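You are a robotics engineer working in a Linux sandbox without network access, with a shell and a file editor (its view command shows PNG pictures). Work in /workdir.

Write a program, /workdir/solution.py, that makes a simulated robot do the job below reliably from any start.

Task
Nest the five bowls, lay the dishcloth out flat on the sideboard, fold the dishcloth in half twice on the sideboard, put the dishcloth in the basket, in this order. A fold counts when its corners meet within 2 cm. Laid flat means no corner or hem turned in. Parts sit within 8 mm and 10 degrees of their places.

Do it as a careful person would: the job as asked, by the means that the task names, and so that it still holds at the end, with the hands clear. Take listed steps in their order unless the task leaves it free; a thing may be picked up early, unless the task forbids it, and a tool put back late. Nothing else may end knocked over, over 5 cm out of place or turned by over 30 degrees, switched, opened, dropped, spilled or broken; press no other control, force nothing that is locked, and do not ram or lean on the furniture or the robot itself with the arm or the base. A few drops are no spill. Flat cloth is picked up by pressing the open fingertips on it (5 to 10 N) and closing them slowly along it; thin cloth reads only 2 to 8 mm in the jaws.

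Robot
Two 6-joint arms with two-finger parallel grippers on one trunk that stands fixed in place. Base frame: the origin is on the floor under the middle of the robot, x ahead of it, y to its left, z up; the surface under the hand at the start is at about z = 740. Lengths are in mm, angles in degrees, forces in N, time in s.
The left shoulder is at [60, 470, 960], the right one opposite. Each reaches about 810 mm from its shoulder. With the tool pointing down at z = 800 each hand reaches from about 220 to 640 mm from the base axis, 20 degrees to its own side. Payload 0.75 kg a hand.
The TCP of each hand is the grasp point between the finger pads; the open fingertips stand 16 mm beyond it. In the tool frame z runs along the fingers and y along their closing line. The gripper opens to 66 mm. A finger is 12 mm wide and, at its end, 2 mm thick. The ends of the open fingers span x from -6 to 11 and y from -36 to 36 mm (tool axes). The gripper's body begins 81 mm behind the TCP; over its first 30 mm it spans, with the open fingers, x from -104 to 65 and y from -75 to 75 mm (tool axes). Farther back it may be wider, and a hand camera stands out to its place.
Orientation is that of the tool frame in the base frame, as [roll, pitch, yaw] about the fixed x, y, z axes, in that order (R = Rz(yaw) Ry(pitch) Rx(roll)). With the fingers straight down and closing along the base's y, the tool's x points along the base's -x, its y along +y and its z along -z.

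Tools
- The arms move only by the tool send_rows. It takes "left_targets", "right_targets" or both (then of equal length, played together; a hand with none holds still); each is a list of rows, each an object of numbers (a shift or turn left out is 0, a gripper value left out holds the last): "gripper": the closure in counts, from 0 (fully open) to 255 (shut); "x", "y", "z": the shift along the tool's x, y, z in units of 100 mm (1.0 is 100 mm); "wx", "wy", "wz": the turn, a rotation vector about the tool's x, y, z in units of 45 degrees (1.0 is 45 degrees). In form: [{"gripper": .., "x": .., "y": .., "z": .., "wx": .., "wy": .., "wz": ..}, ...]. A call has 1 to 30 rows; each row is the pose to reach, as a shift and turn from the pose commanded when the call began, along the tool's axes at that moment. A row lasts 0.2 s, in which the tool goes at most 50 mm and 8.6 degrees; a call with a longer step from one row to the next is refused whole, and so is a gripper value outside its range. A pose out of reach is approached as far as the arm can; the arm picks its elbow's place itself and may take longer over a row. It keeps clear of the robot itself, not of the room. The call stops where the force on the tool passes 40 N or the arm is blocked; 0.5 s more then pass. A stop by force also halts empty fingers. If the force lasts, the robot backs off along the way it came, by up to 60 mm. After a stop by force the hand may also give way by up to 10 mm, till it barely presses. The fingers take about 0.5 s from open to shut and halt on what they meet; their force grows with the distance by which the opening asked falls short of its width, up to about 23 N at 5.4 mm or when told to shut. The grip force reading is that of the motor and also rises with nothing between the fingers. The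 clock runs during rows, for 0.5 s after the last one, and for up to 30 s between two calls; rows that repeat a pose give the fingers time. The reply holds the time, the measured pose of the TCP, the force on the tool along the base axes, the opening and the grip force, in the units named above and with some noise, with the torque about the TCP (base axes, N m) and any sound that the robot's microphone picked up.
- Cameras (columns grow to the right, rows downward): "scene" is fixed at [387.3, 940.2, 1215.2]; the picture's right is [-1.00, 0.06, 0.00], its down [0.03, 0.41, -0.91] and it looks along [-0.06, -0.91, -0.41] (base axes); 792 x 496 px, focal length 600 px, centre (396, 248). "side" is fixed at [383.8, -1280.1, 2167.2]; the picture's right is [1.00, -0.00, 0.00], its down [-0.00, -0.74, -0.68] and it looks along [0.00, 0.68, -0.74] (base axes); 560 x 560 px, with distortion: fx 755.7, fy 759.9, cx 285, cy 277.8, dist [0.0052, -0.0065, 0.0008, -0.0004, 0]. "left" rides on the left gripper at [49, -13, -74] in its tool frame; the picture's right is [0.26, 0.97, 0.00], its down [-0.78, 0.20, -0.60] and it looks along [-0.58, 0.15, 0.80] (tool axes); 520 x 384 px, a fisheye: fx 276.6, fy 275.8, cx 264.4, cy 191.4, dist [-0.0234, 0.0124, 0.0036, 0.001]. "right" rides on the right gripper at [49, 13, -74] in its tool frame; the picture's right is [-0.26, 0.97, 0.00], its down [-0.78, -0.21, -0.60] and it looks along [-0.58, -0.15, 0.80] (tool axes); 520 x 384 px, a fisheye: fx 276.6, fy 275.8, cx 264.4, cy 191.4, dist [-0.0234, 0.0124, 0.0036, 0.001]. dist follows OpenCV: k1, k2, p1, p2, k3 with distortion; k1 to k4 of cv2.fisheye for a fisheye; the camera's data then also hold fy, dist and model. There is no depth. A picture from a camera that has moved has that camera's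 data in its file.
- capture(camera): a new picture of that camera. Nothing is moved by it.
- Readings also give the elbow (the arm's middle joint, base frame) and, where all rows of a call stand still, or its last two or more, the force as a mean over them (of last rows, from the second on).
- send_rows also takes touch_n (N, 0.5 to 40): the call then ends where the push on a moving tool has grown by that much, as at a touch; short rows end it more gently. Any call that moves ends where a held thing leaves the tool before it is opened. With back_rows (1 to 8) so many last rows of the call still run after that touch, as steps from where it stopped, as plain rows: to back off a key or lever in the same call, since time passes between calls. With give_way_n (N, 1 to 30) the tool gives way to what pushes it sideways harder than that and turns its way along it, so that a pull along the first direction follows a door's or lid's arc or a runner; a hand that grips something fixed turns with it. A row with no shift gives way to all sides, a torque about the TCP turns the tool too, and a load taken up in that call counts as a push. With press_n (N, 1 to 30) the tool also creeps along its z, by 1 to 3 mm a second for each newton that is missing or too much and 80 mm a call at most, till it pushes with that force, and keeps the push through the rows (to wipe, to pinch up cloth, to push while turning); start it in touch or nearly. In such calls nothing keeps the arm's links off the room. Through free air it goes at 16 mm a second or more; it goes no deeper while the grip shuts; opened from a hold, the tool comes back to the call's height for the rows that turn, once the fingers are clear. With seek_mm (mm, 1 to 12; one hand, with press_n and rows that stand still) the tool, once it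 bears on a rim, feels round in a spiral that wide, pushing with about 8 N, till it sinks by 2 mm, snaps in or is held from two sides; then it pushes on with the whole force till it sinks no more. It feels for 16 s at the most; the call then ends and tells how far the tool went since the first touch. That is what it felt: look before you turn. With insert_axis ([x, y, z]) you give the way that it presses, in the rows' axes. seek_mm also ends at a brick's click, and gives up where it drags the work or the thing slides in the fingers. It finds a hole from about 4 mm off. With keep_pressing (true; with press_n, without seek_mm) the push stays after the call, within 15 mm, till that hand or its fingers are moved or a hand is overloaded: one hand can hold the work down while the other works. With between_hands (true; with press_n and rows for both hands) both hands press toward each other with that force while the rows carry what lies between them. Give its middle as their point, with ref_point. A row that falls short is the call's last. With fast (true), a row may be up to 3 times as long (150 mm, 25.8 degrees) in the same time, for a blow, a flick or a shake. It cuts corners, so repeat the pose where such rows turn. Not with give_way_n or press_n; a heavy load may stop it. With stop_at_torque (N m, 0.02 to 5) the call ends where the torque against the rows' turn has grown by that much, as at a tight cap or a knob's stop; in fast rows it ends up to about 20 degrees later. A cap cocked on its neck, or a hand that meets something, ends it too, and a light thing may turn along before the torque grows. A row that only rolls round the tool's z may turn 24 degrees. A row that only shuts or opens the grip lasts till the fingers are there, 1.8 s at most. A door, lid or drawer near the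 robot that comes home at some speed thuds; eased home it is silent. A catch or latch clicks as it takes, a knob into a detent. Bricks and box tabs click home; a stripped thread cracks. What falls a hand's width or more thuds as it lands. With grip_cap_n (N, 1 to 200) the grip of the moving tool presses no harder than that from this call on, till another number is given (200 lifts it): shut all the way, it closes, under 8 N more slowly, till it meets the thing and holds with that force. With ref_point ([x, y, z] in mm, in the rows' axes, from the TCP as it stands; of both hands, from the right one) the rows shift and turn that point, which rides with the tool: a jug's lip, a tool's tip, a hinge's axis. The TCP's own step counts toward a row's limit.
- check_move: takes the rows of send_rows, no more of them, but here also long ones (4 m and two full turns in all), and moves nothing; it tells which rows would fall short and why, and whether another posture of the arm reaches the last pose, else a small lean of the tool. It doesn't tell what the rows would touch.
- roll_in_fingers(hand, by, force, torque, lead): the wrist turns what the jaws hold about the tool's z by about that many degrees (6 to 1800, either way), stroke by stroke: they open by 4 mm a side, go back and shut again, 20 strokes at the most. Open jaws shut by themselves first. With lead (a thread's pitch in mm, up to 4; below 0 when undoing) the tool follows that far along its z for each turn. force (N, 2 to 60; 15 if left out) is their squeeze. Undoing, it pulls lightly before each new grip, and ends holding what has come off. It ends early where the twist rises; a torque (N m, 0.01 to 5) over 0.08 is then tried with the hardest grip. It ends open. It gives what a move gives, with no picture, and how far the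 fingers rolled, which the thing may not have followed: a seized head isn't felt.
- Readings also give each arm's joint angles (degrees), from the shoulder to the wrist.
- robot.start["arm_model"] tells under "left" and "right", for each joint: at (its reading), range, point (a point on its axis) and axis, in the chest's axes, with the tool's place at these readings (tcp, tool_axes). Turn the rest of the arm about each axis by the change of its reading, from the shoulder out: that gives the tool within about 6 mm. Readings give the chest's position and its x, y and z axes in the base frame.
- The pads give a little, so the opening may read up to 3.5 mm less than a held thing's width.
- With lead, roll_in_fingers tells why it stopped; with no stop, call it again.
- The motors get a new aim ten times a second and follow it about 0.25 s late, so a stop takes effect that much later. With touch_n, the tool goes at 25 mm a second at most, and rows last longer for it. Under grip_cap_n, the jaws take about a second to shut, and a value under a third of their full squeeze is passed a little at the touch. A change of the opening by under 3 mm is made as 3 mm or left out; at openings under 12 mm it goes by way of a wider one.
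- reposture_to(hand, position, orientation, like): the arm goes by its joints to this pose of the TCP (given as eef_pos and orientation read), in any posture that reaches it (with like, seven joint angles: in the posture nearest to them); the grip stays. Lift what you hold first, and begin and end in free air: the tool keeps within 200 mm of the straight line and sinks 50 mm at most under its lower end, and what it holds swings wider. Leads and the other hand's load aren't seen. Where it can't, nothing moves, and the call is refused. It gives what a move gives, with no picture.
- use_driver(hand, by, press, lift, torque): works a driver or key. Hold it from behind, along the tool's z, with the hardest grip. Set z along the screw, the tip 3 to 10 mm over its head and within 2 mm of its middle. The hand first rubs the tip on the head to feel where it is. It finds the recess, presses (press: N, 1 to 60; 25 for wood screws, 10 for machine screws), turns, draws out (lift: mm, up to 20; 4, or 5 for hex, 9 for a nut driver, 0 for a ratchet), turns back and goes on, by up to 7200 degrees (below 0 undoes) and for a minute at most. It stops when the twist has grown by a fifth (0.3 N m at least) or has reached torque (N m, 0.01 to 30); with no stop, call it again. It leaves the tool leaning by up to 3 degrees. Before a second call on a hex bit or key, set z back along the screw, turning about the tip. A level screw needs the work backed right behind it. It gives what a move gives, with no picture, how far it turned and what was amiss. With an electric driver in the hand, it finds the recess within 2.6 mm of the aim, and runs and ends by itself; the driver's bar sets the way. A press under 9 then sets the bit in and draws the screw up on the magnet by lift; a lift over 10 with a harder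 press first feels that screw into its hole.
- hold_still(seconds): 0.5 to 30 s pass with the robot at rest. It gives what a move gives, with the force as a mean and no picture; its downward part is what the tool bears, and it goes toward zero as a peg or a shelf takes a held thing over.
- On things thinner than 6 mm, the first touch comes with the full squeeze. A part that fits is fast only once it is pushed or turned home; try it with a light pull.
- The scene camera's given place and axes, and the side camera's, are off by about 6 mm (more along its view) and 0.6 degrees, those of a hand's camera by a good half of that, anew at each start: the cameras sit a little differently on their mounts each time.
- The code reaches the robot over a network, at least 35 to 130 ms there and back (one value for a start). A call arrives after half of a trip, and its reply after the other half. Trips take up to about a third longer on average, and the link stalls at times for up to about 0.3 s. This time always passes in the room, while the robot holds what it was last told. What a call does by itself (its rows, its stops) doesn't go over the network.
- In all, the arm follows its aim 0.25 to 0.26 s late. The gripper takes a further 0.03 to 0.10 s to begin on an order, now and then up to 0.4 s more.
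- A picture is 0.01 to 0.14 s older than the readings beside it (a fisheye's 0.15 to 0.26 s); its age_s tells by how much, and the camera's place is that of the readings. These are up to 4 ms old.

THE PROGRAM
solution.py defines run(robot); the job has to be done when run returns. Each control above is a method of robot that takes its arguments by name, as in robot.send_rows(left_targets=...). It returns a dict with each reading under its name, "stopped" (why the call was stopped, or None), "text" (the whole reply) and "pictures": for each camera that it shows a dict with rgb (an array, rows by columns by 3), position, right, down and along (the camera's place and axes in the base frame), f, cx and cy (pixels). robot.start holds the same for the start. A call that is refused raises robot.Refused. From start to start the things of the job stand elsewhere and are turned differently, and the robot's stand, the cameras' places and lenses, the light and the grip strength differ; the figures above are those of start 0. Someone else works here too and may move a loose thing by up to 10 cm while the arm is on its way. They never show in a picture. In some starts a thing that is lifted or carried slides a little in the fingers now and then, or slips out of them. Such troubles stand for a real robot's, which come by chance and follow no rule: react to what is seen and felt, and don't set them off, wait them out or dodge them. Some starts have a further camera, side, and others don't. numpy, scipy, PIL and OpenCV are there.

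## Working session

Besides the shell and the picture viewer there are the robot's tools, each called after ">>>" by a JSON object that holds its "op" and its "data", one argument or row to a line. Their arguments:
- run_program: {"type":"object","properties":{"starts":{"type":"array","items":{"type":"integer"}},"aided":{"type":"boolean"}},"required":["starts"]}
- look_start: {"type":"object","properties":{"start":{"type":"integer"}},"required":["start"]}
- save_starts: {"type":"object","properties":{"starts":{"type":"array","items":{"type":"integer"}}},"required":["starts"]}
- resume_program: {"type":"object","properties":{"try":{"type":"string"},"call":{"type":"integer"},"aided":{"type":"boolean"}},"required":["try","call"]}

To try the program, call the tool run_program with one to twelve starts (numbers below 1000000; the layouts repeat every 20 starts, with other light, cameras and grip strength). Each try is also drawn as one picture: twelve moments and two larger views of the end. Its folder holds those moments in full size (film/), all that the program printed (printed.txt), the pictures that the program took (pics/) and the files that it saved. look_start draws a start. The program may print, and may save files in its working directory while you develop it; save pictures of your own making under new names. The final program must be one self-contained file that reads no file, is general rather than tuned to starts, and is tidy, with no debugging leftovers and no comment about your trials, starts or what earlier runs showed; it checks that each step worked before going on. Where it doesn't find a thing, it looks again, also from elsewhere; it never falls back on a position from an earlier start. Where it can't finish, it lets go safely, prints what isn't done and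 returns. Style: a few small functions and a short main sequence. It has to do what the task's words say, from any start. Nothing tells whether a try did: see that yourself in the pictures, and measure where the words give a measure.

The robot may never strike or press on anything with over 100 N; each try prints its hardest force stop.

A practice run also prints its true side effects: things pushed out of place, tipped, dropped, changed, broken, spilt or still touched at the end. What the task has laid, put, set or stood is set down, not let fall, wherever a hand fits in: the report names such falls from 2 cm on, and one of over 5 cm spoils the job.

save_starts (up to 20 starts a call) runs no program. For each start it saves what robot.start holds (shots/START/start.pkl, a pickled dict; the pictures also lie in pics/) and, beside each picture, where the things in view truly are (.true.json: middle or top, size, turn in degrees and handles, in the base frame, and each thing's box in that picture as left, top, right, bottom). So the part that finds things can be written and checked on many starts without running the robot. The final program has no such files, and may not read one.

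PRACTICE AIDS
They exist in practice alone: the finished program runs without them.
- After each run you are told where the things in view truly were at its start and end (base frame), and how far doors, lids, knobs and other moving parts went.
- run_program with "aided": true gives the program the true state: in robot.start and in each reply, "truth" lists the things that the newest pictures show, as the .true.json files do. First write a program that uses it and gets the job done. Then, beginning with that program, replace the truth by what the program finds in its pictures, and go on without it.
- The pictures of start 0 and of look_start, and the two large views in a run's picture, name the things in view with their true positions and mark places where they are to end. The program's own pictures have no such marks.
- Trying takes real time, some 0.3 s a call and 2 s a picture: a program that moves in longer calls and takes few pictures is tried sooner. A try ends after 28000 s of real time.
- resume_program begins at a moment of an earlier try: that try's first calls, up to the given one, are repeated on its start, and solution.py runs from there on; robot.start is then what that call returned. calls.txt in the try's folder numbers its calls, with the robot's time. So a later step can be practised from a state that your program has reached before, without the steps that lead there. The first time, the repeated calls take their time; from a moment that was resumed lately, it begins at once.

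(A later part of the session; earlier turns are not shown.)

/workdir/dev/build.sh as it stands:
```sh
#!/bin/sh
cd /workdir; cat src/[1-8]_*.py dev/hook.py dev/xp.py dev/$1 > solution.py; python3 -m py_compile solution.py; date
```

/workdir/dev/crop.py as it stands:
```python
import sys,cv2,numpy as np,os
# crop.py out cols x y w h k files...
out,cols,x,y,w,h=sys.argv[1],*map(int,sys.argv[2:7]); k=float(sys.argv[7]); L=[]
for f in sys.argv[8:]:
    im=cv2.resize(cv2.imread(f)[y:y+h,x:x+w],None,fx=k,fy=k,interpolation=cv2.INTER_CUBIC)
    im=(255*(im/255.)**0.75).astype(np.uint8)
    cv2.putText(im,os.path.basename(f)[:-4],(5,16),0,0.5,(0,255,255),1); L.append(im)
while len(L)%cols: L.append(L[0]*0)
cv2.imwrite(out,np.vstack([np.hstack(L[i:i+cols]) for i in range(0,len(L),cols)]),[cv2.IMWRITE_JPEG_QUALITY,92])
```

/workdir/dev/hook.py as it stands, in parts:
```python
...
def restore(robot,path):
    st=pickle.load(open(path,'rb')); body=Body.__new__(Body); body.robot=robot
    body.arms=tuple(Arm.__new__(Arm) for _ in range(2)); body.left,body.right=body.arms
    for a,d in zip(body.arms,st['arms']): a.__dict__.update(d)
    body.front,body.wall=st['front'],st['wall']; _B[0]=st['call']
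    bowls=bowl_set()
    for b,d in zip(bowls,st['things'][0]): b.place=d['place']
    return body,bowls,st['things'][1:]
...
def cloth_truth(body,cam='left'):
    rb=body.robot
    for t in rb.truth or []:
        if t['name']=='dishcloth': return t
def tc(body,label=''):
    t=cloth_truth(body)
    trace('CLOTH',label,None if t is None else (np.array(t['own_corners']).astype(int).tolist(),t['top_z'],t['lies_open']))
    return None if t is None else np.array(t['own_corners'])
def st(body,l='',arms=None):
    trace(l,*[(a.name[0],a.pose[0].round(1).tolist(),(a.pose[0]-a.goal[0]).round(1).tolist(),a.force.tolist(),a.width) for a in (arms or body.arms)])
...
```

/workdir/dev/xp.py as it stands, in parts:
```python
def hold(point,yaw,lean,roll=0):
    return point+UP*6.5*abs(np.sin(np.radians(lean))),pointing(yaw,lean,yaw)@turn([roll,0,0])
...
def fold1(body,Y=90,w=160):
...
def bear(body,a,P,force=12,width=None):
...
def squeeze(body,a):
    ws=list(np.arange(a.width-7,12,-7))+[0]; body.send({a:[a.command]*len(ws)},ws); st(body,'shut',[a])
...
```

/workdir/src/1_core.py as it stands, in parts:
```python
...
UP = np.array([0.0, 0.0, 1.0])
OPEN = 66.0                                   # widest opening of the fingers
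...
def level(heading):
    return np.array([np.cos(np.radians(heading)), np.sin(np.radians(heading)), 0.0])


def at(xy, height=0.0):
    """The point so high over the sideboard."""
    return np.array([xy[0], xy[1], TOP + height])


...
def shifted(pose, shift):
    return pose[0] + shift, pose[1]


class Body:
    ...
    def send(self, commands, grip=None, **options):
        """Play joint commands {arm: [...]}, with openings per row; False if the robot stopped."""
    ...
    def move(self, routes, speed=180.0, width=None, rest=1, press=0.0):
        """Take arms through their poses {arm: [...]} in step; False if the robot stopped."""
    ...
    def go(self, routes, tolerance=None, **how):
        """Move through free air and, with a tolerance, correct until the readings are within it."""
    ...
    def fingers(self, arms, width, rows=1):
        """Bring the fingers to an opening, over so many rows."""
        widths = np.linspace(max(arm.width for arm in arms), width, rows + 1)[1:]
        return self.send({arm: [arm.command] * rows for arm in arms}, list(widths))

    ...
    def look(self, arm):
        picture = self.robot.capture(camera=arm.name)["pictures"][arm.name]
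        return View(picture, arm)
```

View /workdir/v/a.png

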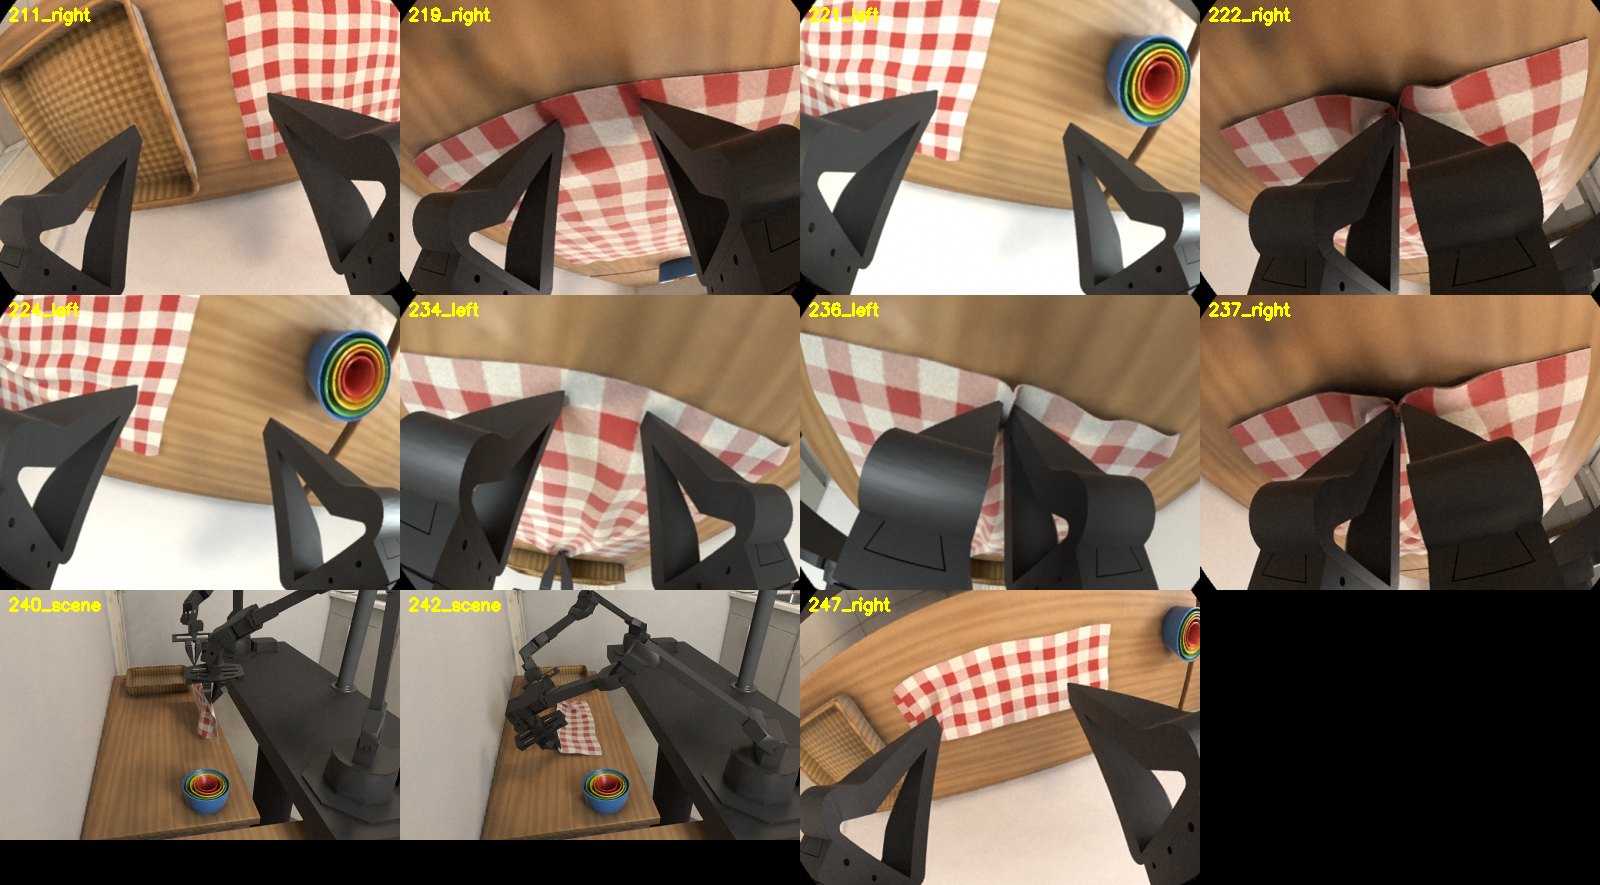

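```bash
cd /workdir
cat > dev/m13.py <<'EOF'
def main(robot):
    body,bowls,_=restore(robot,'/workdir/runs/022_start18/fold1.pkl')
    L,R=arms=body.arms
    body.look(R); T=tc(body); C=np.array(cloth_truth(body)['corners'])
    for a,tip,out in ((R,T[1],-45),(L,C[np.argmin(C[:,0]-C[:,1])],135)):
        yaw=out if a is R else out-180
        P=hold(at(tip,-2)-level(out)*22,yaw,5 if a is R else 0)
        bear(body,a,P,6,OPEN); body.look(a)
        for w in (50,36,22): body.send({a:[a.command]*2},[w+7,w]); body.look(a)
        squeeze(body,a); tc(body,'shut'); body.look(a)
        body.go({a:[shifted(P,60*UP-25*level(out))]},speed=50,rest=3); body.look(a); tc(body,'up'); st(body,'up',[a])
        body.go({a:[shifted(P,8*UP)]},speed=50,rest=3); tc(body,'down')
        body.fingers([a],50); body.go({a:[shifted(P,60*UP)]},speed=50,rest=2,width=OPEN); body.look(a); tc(body,'released')
        C=np.array(cloth_truth(body)['corners'])
EOF
sh dev/build.sh m13.py
```

```text
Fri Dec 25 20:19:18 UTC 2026
```

>>> {"op": "resume_program", "data": {
  "try": "022_start18",
  "call": 258,
  "aided": true
}}

```text
start 18: the program ran to its end; ended at 451 s after 52 calls; force stops 1, the hardest at 40 N; side effects: none; picture: runs/028_start18/film.png
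truly, at the start (base frame, mm): blue prep bowl middle [361.0, 168.0, 765.0], turned -100.0 degrees; green prep bowl middle [542.0, 362.0, 763.0], turned -95.0 degrees; yellow prep bowl middle [396.0, 384.0, 761.0], turned -90.0 degrees; orange prep bowl middle [585.0, 124.0, 759.0], turned -90.0 degrees; red prep bowl middle [557.0, 233.0, 757.0], turned -62.0 degrees; dishcloth middle [417.0, -27.0, 753.0], its own corners [[337.0, 77.0, 741.0], [332.0, -116.0, 741.0], [520.0, -131.0, 751.0], [513.0, 61.0, 741.0]], 40% lying open; sideboard top [448.0, -30.0, 740.0], turned 90.0 degrees; cloth basket top [440.0, -355.0, 744.0], turned -90.0 degrees; basket middle [440.0, -355.0, 762.0], turned -90.0 degrees
truly, at the end (base frame, mm): blue prep bowl middle [361.0, 317.0, 765.0], turned -99.0 degrees; green prep bowl middle [361.0, 319.0, 767.0], turned -89.0 degrees; yellow prep bowl middle [359.0, 320.0, 769.0], turned -88.0 degrees; orange prep bowl middle [357.0, 318.0, 771.0], turned -164.0 degrees; red prep bowl middle [358.0, 317.0, 773.0], turned -56.0 degrees; dishcloth middle [418.0, 19.0, 746.0], its own corners [[451.0, 195.0, 741.0], [472.0, -156.0, 741.0], [457.0, -154.0, 762.0], [450.0, 179.0, 746.0]], 48% lying open; sideboard top [448.0, -30.0, 740.0], turned 90.0 degrees; cloth basket top [440.0, -355.0, 744.0], turned -90.0 degrees; basket middle [440.0, -355.0, 762.0], turned -90.0 degrees
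```

```bash
cd /workdir && cat runs/028_start18/trace.txt | cut -c1-220; python3 dev/crop.py v/a.png 7 110 20 300 260 0.76 $(ls runs/028_start18/pics/*.png | grep -v scene | tail -14)
```

```text
0 #259 CLOTH  ([[498, 198, 741], [482, -162, 741], [482, -163, 751], [482, 182, 743]], 757.0, 0.52)
402 #269 bear r [ 0.8 -1.7  4.6] [-4.3 -2.6 16.3] roll 0.32 M [0.43 0.17 0.  ]
403 #270 bear r [ 0.9 -1.6  4.4] [-10.1  -8.4  13.9] roll -0.08 M [-0.43  0.09 -0.03]
405 #272 !! send_rows stopped in row 2 (right hand): the held thing left the tool; the commanded pose is now the measured one
414 #278 shut ('r', [468.4, -146.3, 742.8], [0.0, -0.0, 0.1], [0.1, 0.9, -0.1], 1.9)
414 #278 CLOTH shut ([[500, 193, 741], [473, -154, 740], [464, -144, 769], [484, 178, 743]], 769.0, 0.51)
417 #281 CLOTH up ([[500, 193, 741], [458, -135, 805], [449, -124, 833], [484, 178, 743]], 833.0, 0.48)
417 #281 up ('r', [453.7, -127.2, 806.6], [4.9, 1.6, 8.1], [0.6, 0.2, -3.4], 1.9)
420 #282 CLOTH down ([[500, 193, 741], [475, -151, 757], [466, -140, 785], [484, 178, 743]], 785.0, 0.5)
423 #285 CLOTH released ([[500, 193, 741], [480, -161, 741], [463, -157, 766], [484, 178, 743]], 766.0, 0.53)
435 #295 bear l [-1.5  0.6  3.1] [-6.9  5.4 21.8] roll -0.16 M [-0.41 -0.02 -0.24]
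436 #297 !! send_rows stops so far: 1, the hardest at 40 N | stopped in row 2 (left hand): the force on the tool passed its limit at 40 N (the readings are from after the stop); the commanded pose is now the measured one
438 #299 !! send_rows stops so far: 1, the hardest at 40 N
441 #301 !! send_rows stops so far: 1, the hardest at 40 N
442 #303 !! send_rows stops so far: 1, the hardest at 40 N
442 #303 shut ('l', [375.0, 179.4, 741.6], [1.3, 0.6, 0.2], [-0.2, 0.6, 0.6], 2.3)
442 #303 CLOTH shut ([[479, 202, 741], [472, -156, 741], [457, -153, 763], [470, 187, 743]], 771.0, 0.49)
445 #305 !! send_rows stops so far: 1, the hardest at 40 N
445 #306 CLOTH up ([[443, 191, 741], [472, -156, 741], [457, -154, 762], [435, 169, 757]], 835.0, 0.44)
445 #306 up ('l', [393.8, 161.1, 807.6], [0.6, 0.3, 9.6], [-0.7, 1.4, -4.7], 2.3)
447 #307 !! send_rows stops so far: 1, the hardest at 40 N
447 #307 CLOTH down ([[446, 191, 741], [472, -156, 741], [457, -154, 762], [445, 174, 743]], 789.0, 0.46)
448 #308 !! send_rows stops so far: 1, the hardest at 40 N
451 #309 !! send_rows stops so far: 1, the hardest at 40 N
451 #310 CLOTH released ([[451, 195, 741], [472, -156, 741], [457, -154, 762], [450, 179, 746]], 778.0, 0.48)
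```

View /workdir/v/a.png

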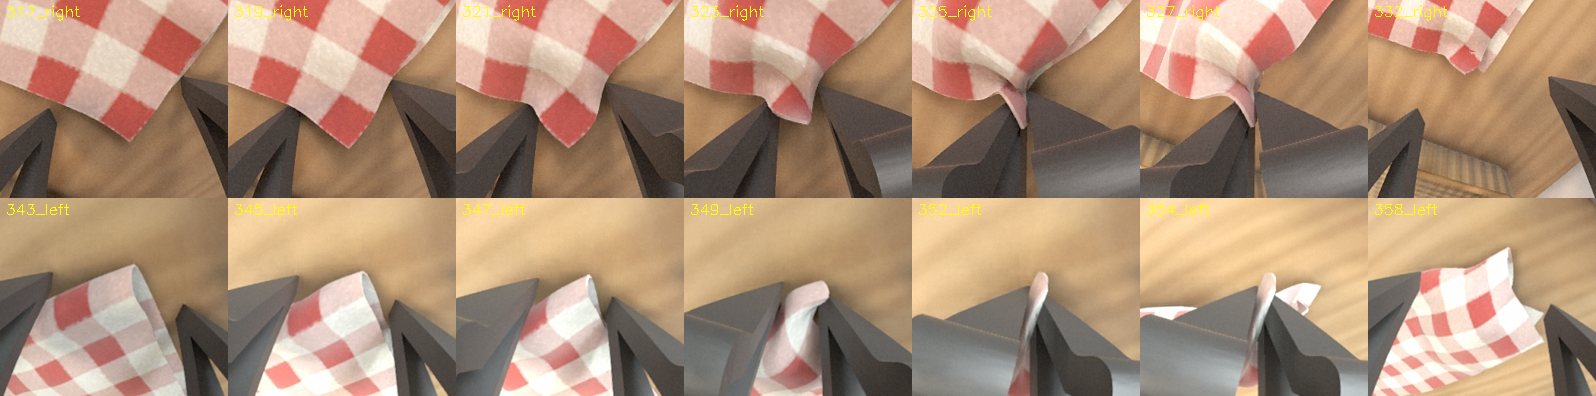

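```bash
cd /workdir && wc -l src/*.py dev/*.py && cat src/1_core.py
```

```text
   281 src/1_core.py
   279 src/2_view.py
   212 src/3_bowls.py
    19 dev/a1.py
    17 dev/a10.py
    20 dev/a11.py
    20 dev/a12.py
    32 dev/a2.py
    31 dev/a3.py
    10 dev/a4.py
     9 dev/a5.py
    10 dev/a6.py
    46 dev/a7.py
    19 dev/a8.py
    13 dev/a9.py
    27 dev/b1.py
    20 dev/b2.py
   110 dev/bw.py
     9 dev/c1.py
    13 dev/c2.py
    23 dev/col.py
     9 dev/crop.py
    21 dev/e1.py
    22 dev/e2.py
    77 dev/geo.py
    57 dev/hook.py
    13 dev/k1.py
    60 dev/lib0.py
     8 dev/load.py
    12 dev/m1.py
    15 dev/m10.py
    14 dev/m11.py
     5 dev/m12.py
    14 dev/m13.py
    13 dev/m14.py
     8 dev/m2.py
    24 dev/m3.py
    20 dev/m4.py
     7 dev/m5.py
    16 dev/m6.py
    26 dev/m7.py
     5 dev/m8.py
    14 dev/m9.py
    13 dev/mont.py
     8 dev/tlog.py
    28 dev/views.py
   166 dev/xp.py
  1895 total
"""Nest five bowls, spread a dishcloth, fold it in half twice and lay it in the basket.

Lengths are in mm and angles in degrees, in the robot's base frame. The arms' readings are
off by several degrees, so they are first calibrated against what the hand cameras see.
"""
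import cv2
import numpy as np
from scipy.spatial.transform import Rotation

TOP = 740.0                                   # height of the sideboard's top
UP = np.array([0.0, 0.0, 1.0])
OPEN = 66.0                                   # widest opening of the fingers
TIP = np.array([3.5, 0.0, 16.0])              # middle of the fingertips, tool frame
HAND = np.array([(x, side * y, z) for side in (-1, 1) for x, y, z in [   # the hand's outermost points
    (-106, 24, -92), (-106, 24, -140), (-37, 75, -65), (37, 75, -65), (-37, 75, -105), (37, 75, -105),
    (67, 28, -70), (-32, 55, -45), (32, 55, -45), (-40, 40, -210), (40, 40, -210)]], float)


class Unfinished(Exception):
    """A step of the job could not be done."""


# ---------------------------------------------------------------- geometry

def unit(v):
    return v / np.maximum(np.linalg.norm(v, axis=-1, keepdims=True), 1e-9)


def turn(vector):
    return Rotation.from_rotvec(vector, degrees=True).as_matrix()


def turn_vector(matrix):
    return Rotation.from_matrix(matrix).as_rotvec(degrees=True)


def level(heading):
    return np.array([np.cos(np.radians(heading)), np.sin(np.radians(heading)), 0.0])


def at(xy, height=0.0):
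    """The point so high over the sideboard."""
    return np.array([xy[0], xy[1], TOP + height])


def pointing(yaw=0.0, lean=0.0, heading=0.0):
    """Tool axes: fingers down, turned by yaw, their tips then swung by lean toward heading."""
    return turn(lean * level(heading - 90)) @ turn(yaw * UP) @ np.diag([-1.0, 1.0, -1.0])


def fit(misses, expected, spread, scales, start=None):
    """Parameters that make the misses (pixels) small, outliers aside, and stay near the expected.

    One Gauss-Newton step is made for each scale, the size of miss that still counts in full."""
    x = np.array(expected if start is None else start, float)
    stiffness = (3.0 / np.asarray(spread, float)) ** 2
    for scale in scales:
        here = misses(x)
        slopes = np.array([misses(x + step) - here for step in np.eye(len(x)) * 0.02]) / 0.02
        weighted = slopes / (1 + (here / scale) ** 2)
        x -= np.linalg.solve(weighted @ slopes.T + np.diag(stiffness),
                             weighted @ here + stiffness * (x - expected))
    return x


# ---------------------------------------------------------------- arms

class Arm:
    """One arm. Poses are (fingertip point, tool axes), corrected by the calibration."""
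    JOINTS = [0, 1, 3, 4, 5, 6]
    FRICTION = np.array([0.12, 0.95, 0.35, 0.12, 0.17, 0.12])     # each joint's dead band
    GIVE = np.array([0.33, 0.36, 0.2, 0.5, 0.15, 0.8])            # its yield, degrees per N m

    def __init__(self, name, start):
        model = start["arm_model"][name]
        chest, axes = np.array(start["chest position"]), np.array(start["chest axes"])
        self.name, self.side = name, 1 if name == "left" else -1
        self.zero, self.range = (np.array(model[key])[self.JOINTS] for key in ("at", "range"))
        self.points = chest + np.array(model["point"])[self.JOINTS] @ axes
        self.axes = unit(np.array(model["axis"])[self.JOINTS] @ axes)
        self.tool = (chest + model["tcp"] @ axes,
                     Rotation.from_matrix((model["tool_axes"] @ axes).T).as_matrix())
        self.offset = np.zeros(6)             # true joint angles less their readings
        self.sag = np.zeros(6)                # what the command needs beyond the aim
        self.read(start)
        self.rebase()
        tcp, axes, _ = self.chain(self.joints)
        picture = start["pictures"][name]
        lens = np.array([picture[key] for key in ("right", "down", "along")]).T
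        self.mount = ((picture["position"] - tcp) @ axes,
                      Rotation.from_matrix(axes.T @ lens).as_matrix())

    def chain(self, joints):
        """TCP, tool axes and Jacobian at these joint angles."""
        spin, shift, points, axes = np.eye(3), np.zeros(3), [], []
        turns = turn(self.axes * (joints - self.zero)[:, None])
        for step, point, axis in zip(turns, self.points, self.axes):
            points.append(spin @ point + shift)
            axes.append(spin @ axis)
            shift, spin = shift + spin @ (point - step @ point), spin @ step
        tcp, axes = spin @ self.tool[0] + shift, np.array(axes)
        jacobian = np.vstack([np.radians(np.cross(axes, tcp - points)).T, 3 * axes.T])
        return tcp, spin @ self.tool[1], jacobian

    def solve(self, tcp, axes, joints):
        """Joint angles near the given ones for a pose of the TCP, or None."""
        for _ in range(30):
            here, now, jacobian = self.chain(joints)
            miss = np.r_[tcp - here, 3 * turn_vector(axes @ now.T)]
            if np.linalg.norm(miss) < 0.03:
                return joints
            step = np.linalg.solve(jacobian.T @ jacobian + 0.01 * np.eye(6), jacobian.T @ miss)
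            joints = joints + step / max(1.0, abs(step).max() / 25)
        return None

    def joints_for(self, pose, near):
        """Readings at which the fingertips truly have this pose, or None."""
        joints = self.solve(pose[0] - pose[1] @ TIP, pose[1], near + self.offset)
        return None if joints is None else joints - self.offset

    def pose_at(self, joints):
        tcp, axes, _ = self.chain(joints + self.offset)
        return tcp + axes @ TIP, axes

    def ease(self, pose):
        """Degrees to spare in a pose before a joint limit, a stretched elbow or a straight wrist."""
        reach = pose[0] - self.points[0]
        bearing = -self.side * np.degrees(np.arctan2(reach[1], reach[0]))
        yaw = np.degrees(np.arctan2(-pose[1][0, 1], pose[1][1, 1]))
        joints = self.joints_for(pose, np.array([bearing, 30, 80, 0, 65, bearing + self.side * yaw]))
        if joints is None:
            return -90.0
        limits = np.r_[joints - self.range[:, 0], self.range[:, 1] - joints].min()
        return min(limits - 3, joints[2] - 28, joints[4] - 12)

    def read(self, reply):
        axes = Rotation.from_euler("xyz", reply[self.name + "_orientation"], degrees=True)
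        joints = np.array(reply[self.name + "_joint angles"])[self.JOINTS]
        exact = self.solve(np.array(reply[self.name + "_eef_pos"]), axes.as_matrix(), joints)
        self.joints = joints if exact is None else exact
        self.width = reply[self.name + "_width"]
        self.force = np.array(reply[self.name + "_force"])

    def rebase(self):
        """Take the present readings as the command, as the robot does after a stop."""
        self.aim, self.command, self.lead = self.joints, self.joints, np.zeros(6)

    @property
    def pose(self):
        return self.pose_at(self.joints)

    @property
    def goal(self):
        return self.pose_at(self.aim)

    def commands_along(self, poses, press):
        """Joint commands that lead through the poses, bearing down with a force, slack taken up."""
        aim, lead, commands = self.aim, self.lead, []
        for pose in poses:
            joints = self.joints_for(pose, aim)
            if joints is None:
                raise Unfinished(f"the {self.name} hand cannot reach {pose[0].round()}")
            aim, lead = joints, np.clip(lead + 5 * (joints - aim), -self.FRICTION, self.FRICTION)
            torque = -press * np.degrees(self.chain(aim)[2][2]) / 1000 if press else 0.0
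            commands.append(aim + lead + self.sag + self.GIVE * torque)
        return commands, aim, lead

    def row(self, base, command):
        """The row that takes the arm from one joint command to another."""
        (tcp0, axes0, _), (tcp, axes, _) = self.chain(base), self.chain(command)
        return np.r_[(tcp - tcp0) @ axes0 / 100, turn_vector(axes0.T @ axes) / 45]


def between(start, end, share):
    return (start[0] + share * (end[0] - start[0]),
            turn(share * turn_vector(end[1] @ start[1].T)) @ start[1])


def shifted(pose, shift):
    return pose[0] + shift, pose[1]


class Body:
    """Both arms, the link to the robot and what is known of the sideboard."""

    def __init__(self, robot):
        self.robot = robot
        self.left, self.right = Arm("left", robot.start), Arm("right", robot.start)
        self.arms = (self.left, self.right)
        self.front = self.wall = None         # x of the top's front and back edges

    def send(self, commands, grip=None, **options):
        """Play joint commands {arm: [...]}, with openings per row; False if the robot stopped."""
        trail = {arm: [arm.command] for arm in commands}
        widths = []
        for index in range(len(next(iter(commands.values())))):
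            steps = [arm.row(trail[arm][-1], commands[arm][index]) for arm in commands]
            parts = int(max(max(np.linalg.norm(s[:3]) / 0.46, np.linalg.norm(s[3:]) / 0.18)
                            for s in steps)) + 1
            for arm in commands:
                trail[arm] += list(np.linspace(trail[arm][-1], commands[arm][index], parts + 1)[1:])
            widths += [None if grip is None else grip[index]] * parts
        for first in range(0, len(widths), 30):
            targets = {}
            for arm in commands:
                rows = []
                for command, width in zip(trail[arm][first + 1:first + 31], widths[first:]):
                    row = arm.row(trail[arm][first], command).tolist()
                    rows.append(dict(zip(("x", "y", "z", "wx", "wy", "wz"), row)))
                    if width is not None:
                        rows[-1]["gripper"] = float(255 * (1 - width / OPEN))
                targets[arm.name + "_targets"] = rows
                arm.command = command
            reply = self.robot.send_rows(**targets, **options)
            for arm in self.arms:
                arm.read(reply)
            if reply["stopped"] or "out of reach" in reply["text"]:
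                for arm in commands:
                    arm.rebase()
                return False
        return True

    def move(self, routes, speed=180.0, width=None, rest=1, press=0.0):
        """Take arms through their poses {arm: [...]} in step; False if the robot stopped."""
        trails = {arm: [arm.goal] for arm in routes}
        for index in range(len(next(iter(routes.values())))):
            legs = [(trails[arm][-1], routes[arm][index]) for arm in routes]
            rows = int(max(max(np.linalg.norm(b[0] - a[0]) / (0.2 * speed),
                               np.linalg.norm(turn_vector(b[1] @ a[1].T)) / 7) for a, b in legs)) + 1
            for arm, (start, end) in zip(routes, legs):
                trails[arm] += [between(start, end, k / rows) for k in range(1, rows + 1)]
        plans = {arm: arm.commands_along(trail[1:] + trail[-1:] * rest, press)
                 for arm, trail in trails.items()}
        commands = {arm: plan[0] for arm, plan in plans.items()}
        for arm, plan in plans.items():
            arm.aim, arm.lead = plan[1:]
        count = len(next(iter(commands.values())))
        return self.send(commands, None if width is None else [width] * count)

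    def go(self, routes, tolerance=None, **how):
        """Move through free air and, with a tolerance, correct until the readings are within it."""
        if not self.move(routes, **how):
            raise Unfinished("an arm met something on its way")
        for _ in range(5 if tolerance else 0):
            off = [arm for arm in routes if np.linalg.norm(arm.pose[0] - arm.goal[0]) > tolerance]
            if not off:
                break
            for arm in off:
                miss = arm.aim - arm.joints
                arm.lead = np.where(abs(miss) > 0.1, np.sign(miss) * arm.FRICTION, arm.lead)
                arm.sag = np.clip(arm.sag + miss * (abs(miss) > 0.1), -2, 2)
            self.send({arm: [arm.aim + arm.lead + arm.sag] * 2 for arm in off})

    def fingers(self, arms, width, rows=1):
        """Bring the fingers to an opening, over so many rows."""
        widths = np.linspace(max(arm.width for arm in arms), width, rows + 1)[1:]
        return self.send({arm: [arm.command] * rows for arm in arms}, list(widths))

    def room(self, pose):
        """How far the hand stays from the wall and from the robot's stand."""
        depth = pose[0][0] + (HAND - TIP) @ pose[1][0]
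        return min(self.wall - depth.max(), depth.min() - self.front + 50)

    def park_pose(self, arm):
        return at((340, 400 * arm.side), 210), pointing()

    def begin(self, arm):
        """Go to the rest pose by an absolute move, so that the command is known from here on."""
        tip, axes = self.park_pose(arm)
        angles = Rotation.from_matrix(axes).as_euler("xyz", degrees=True)
        reply = self.robot.reposture_to(hand=arm.name, position=(tip - axes @ TIP).tolist(),
                                        orientation=angles.tolist())
        arm.read(reply)
        arm.rebase()
        arm.aim = arm.command = arm.joints_for((tip, axes), arm.joints)

    def look(self, arm):
        picture = self.robot.capture(camera=arm.name)["pictures"][arm.name]
        return View(picture, arm)
```

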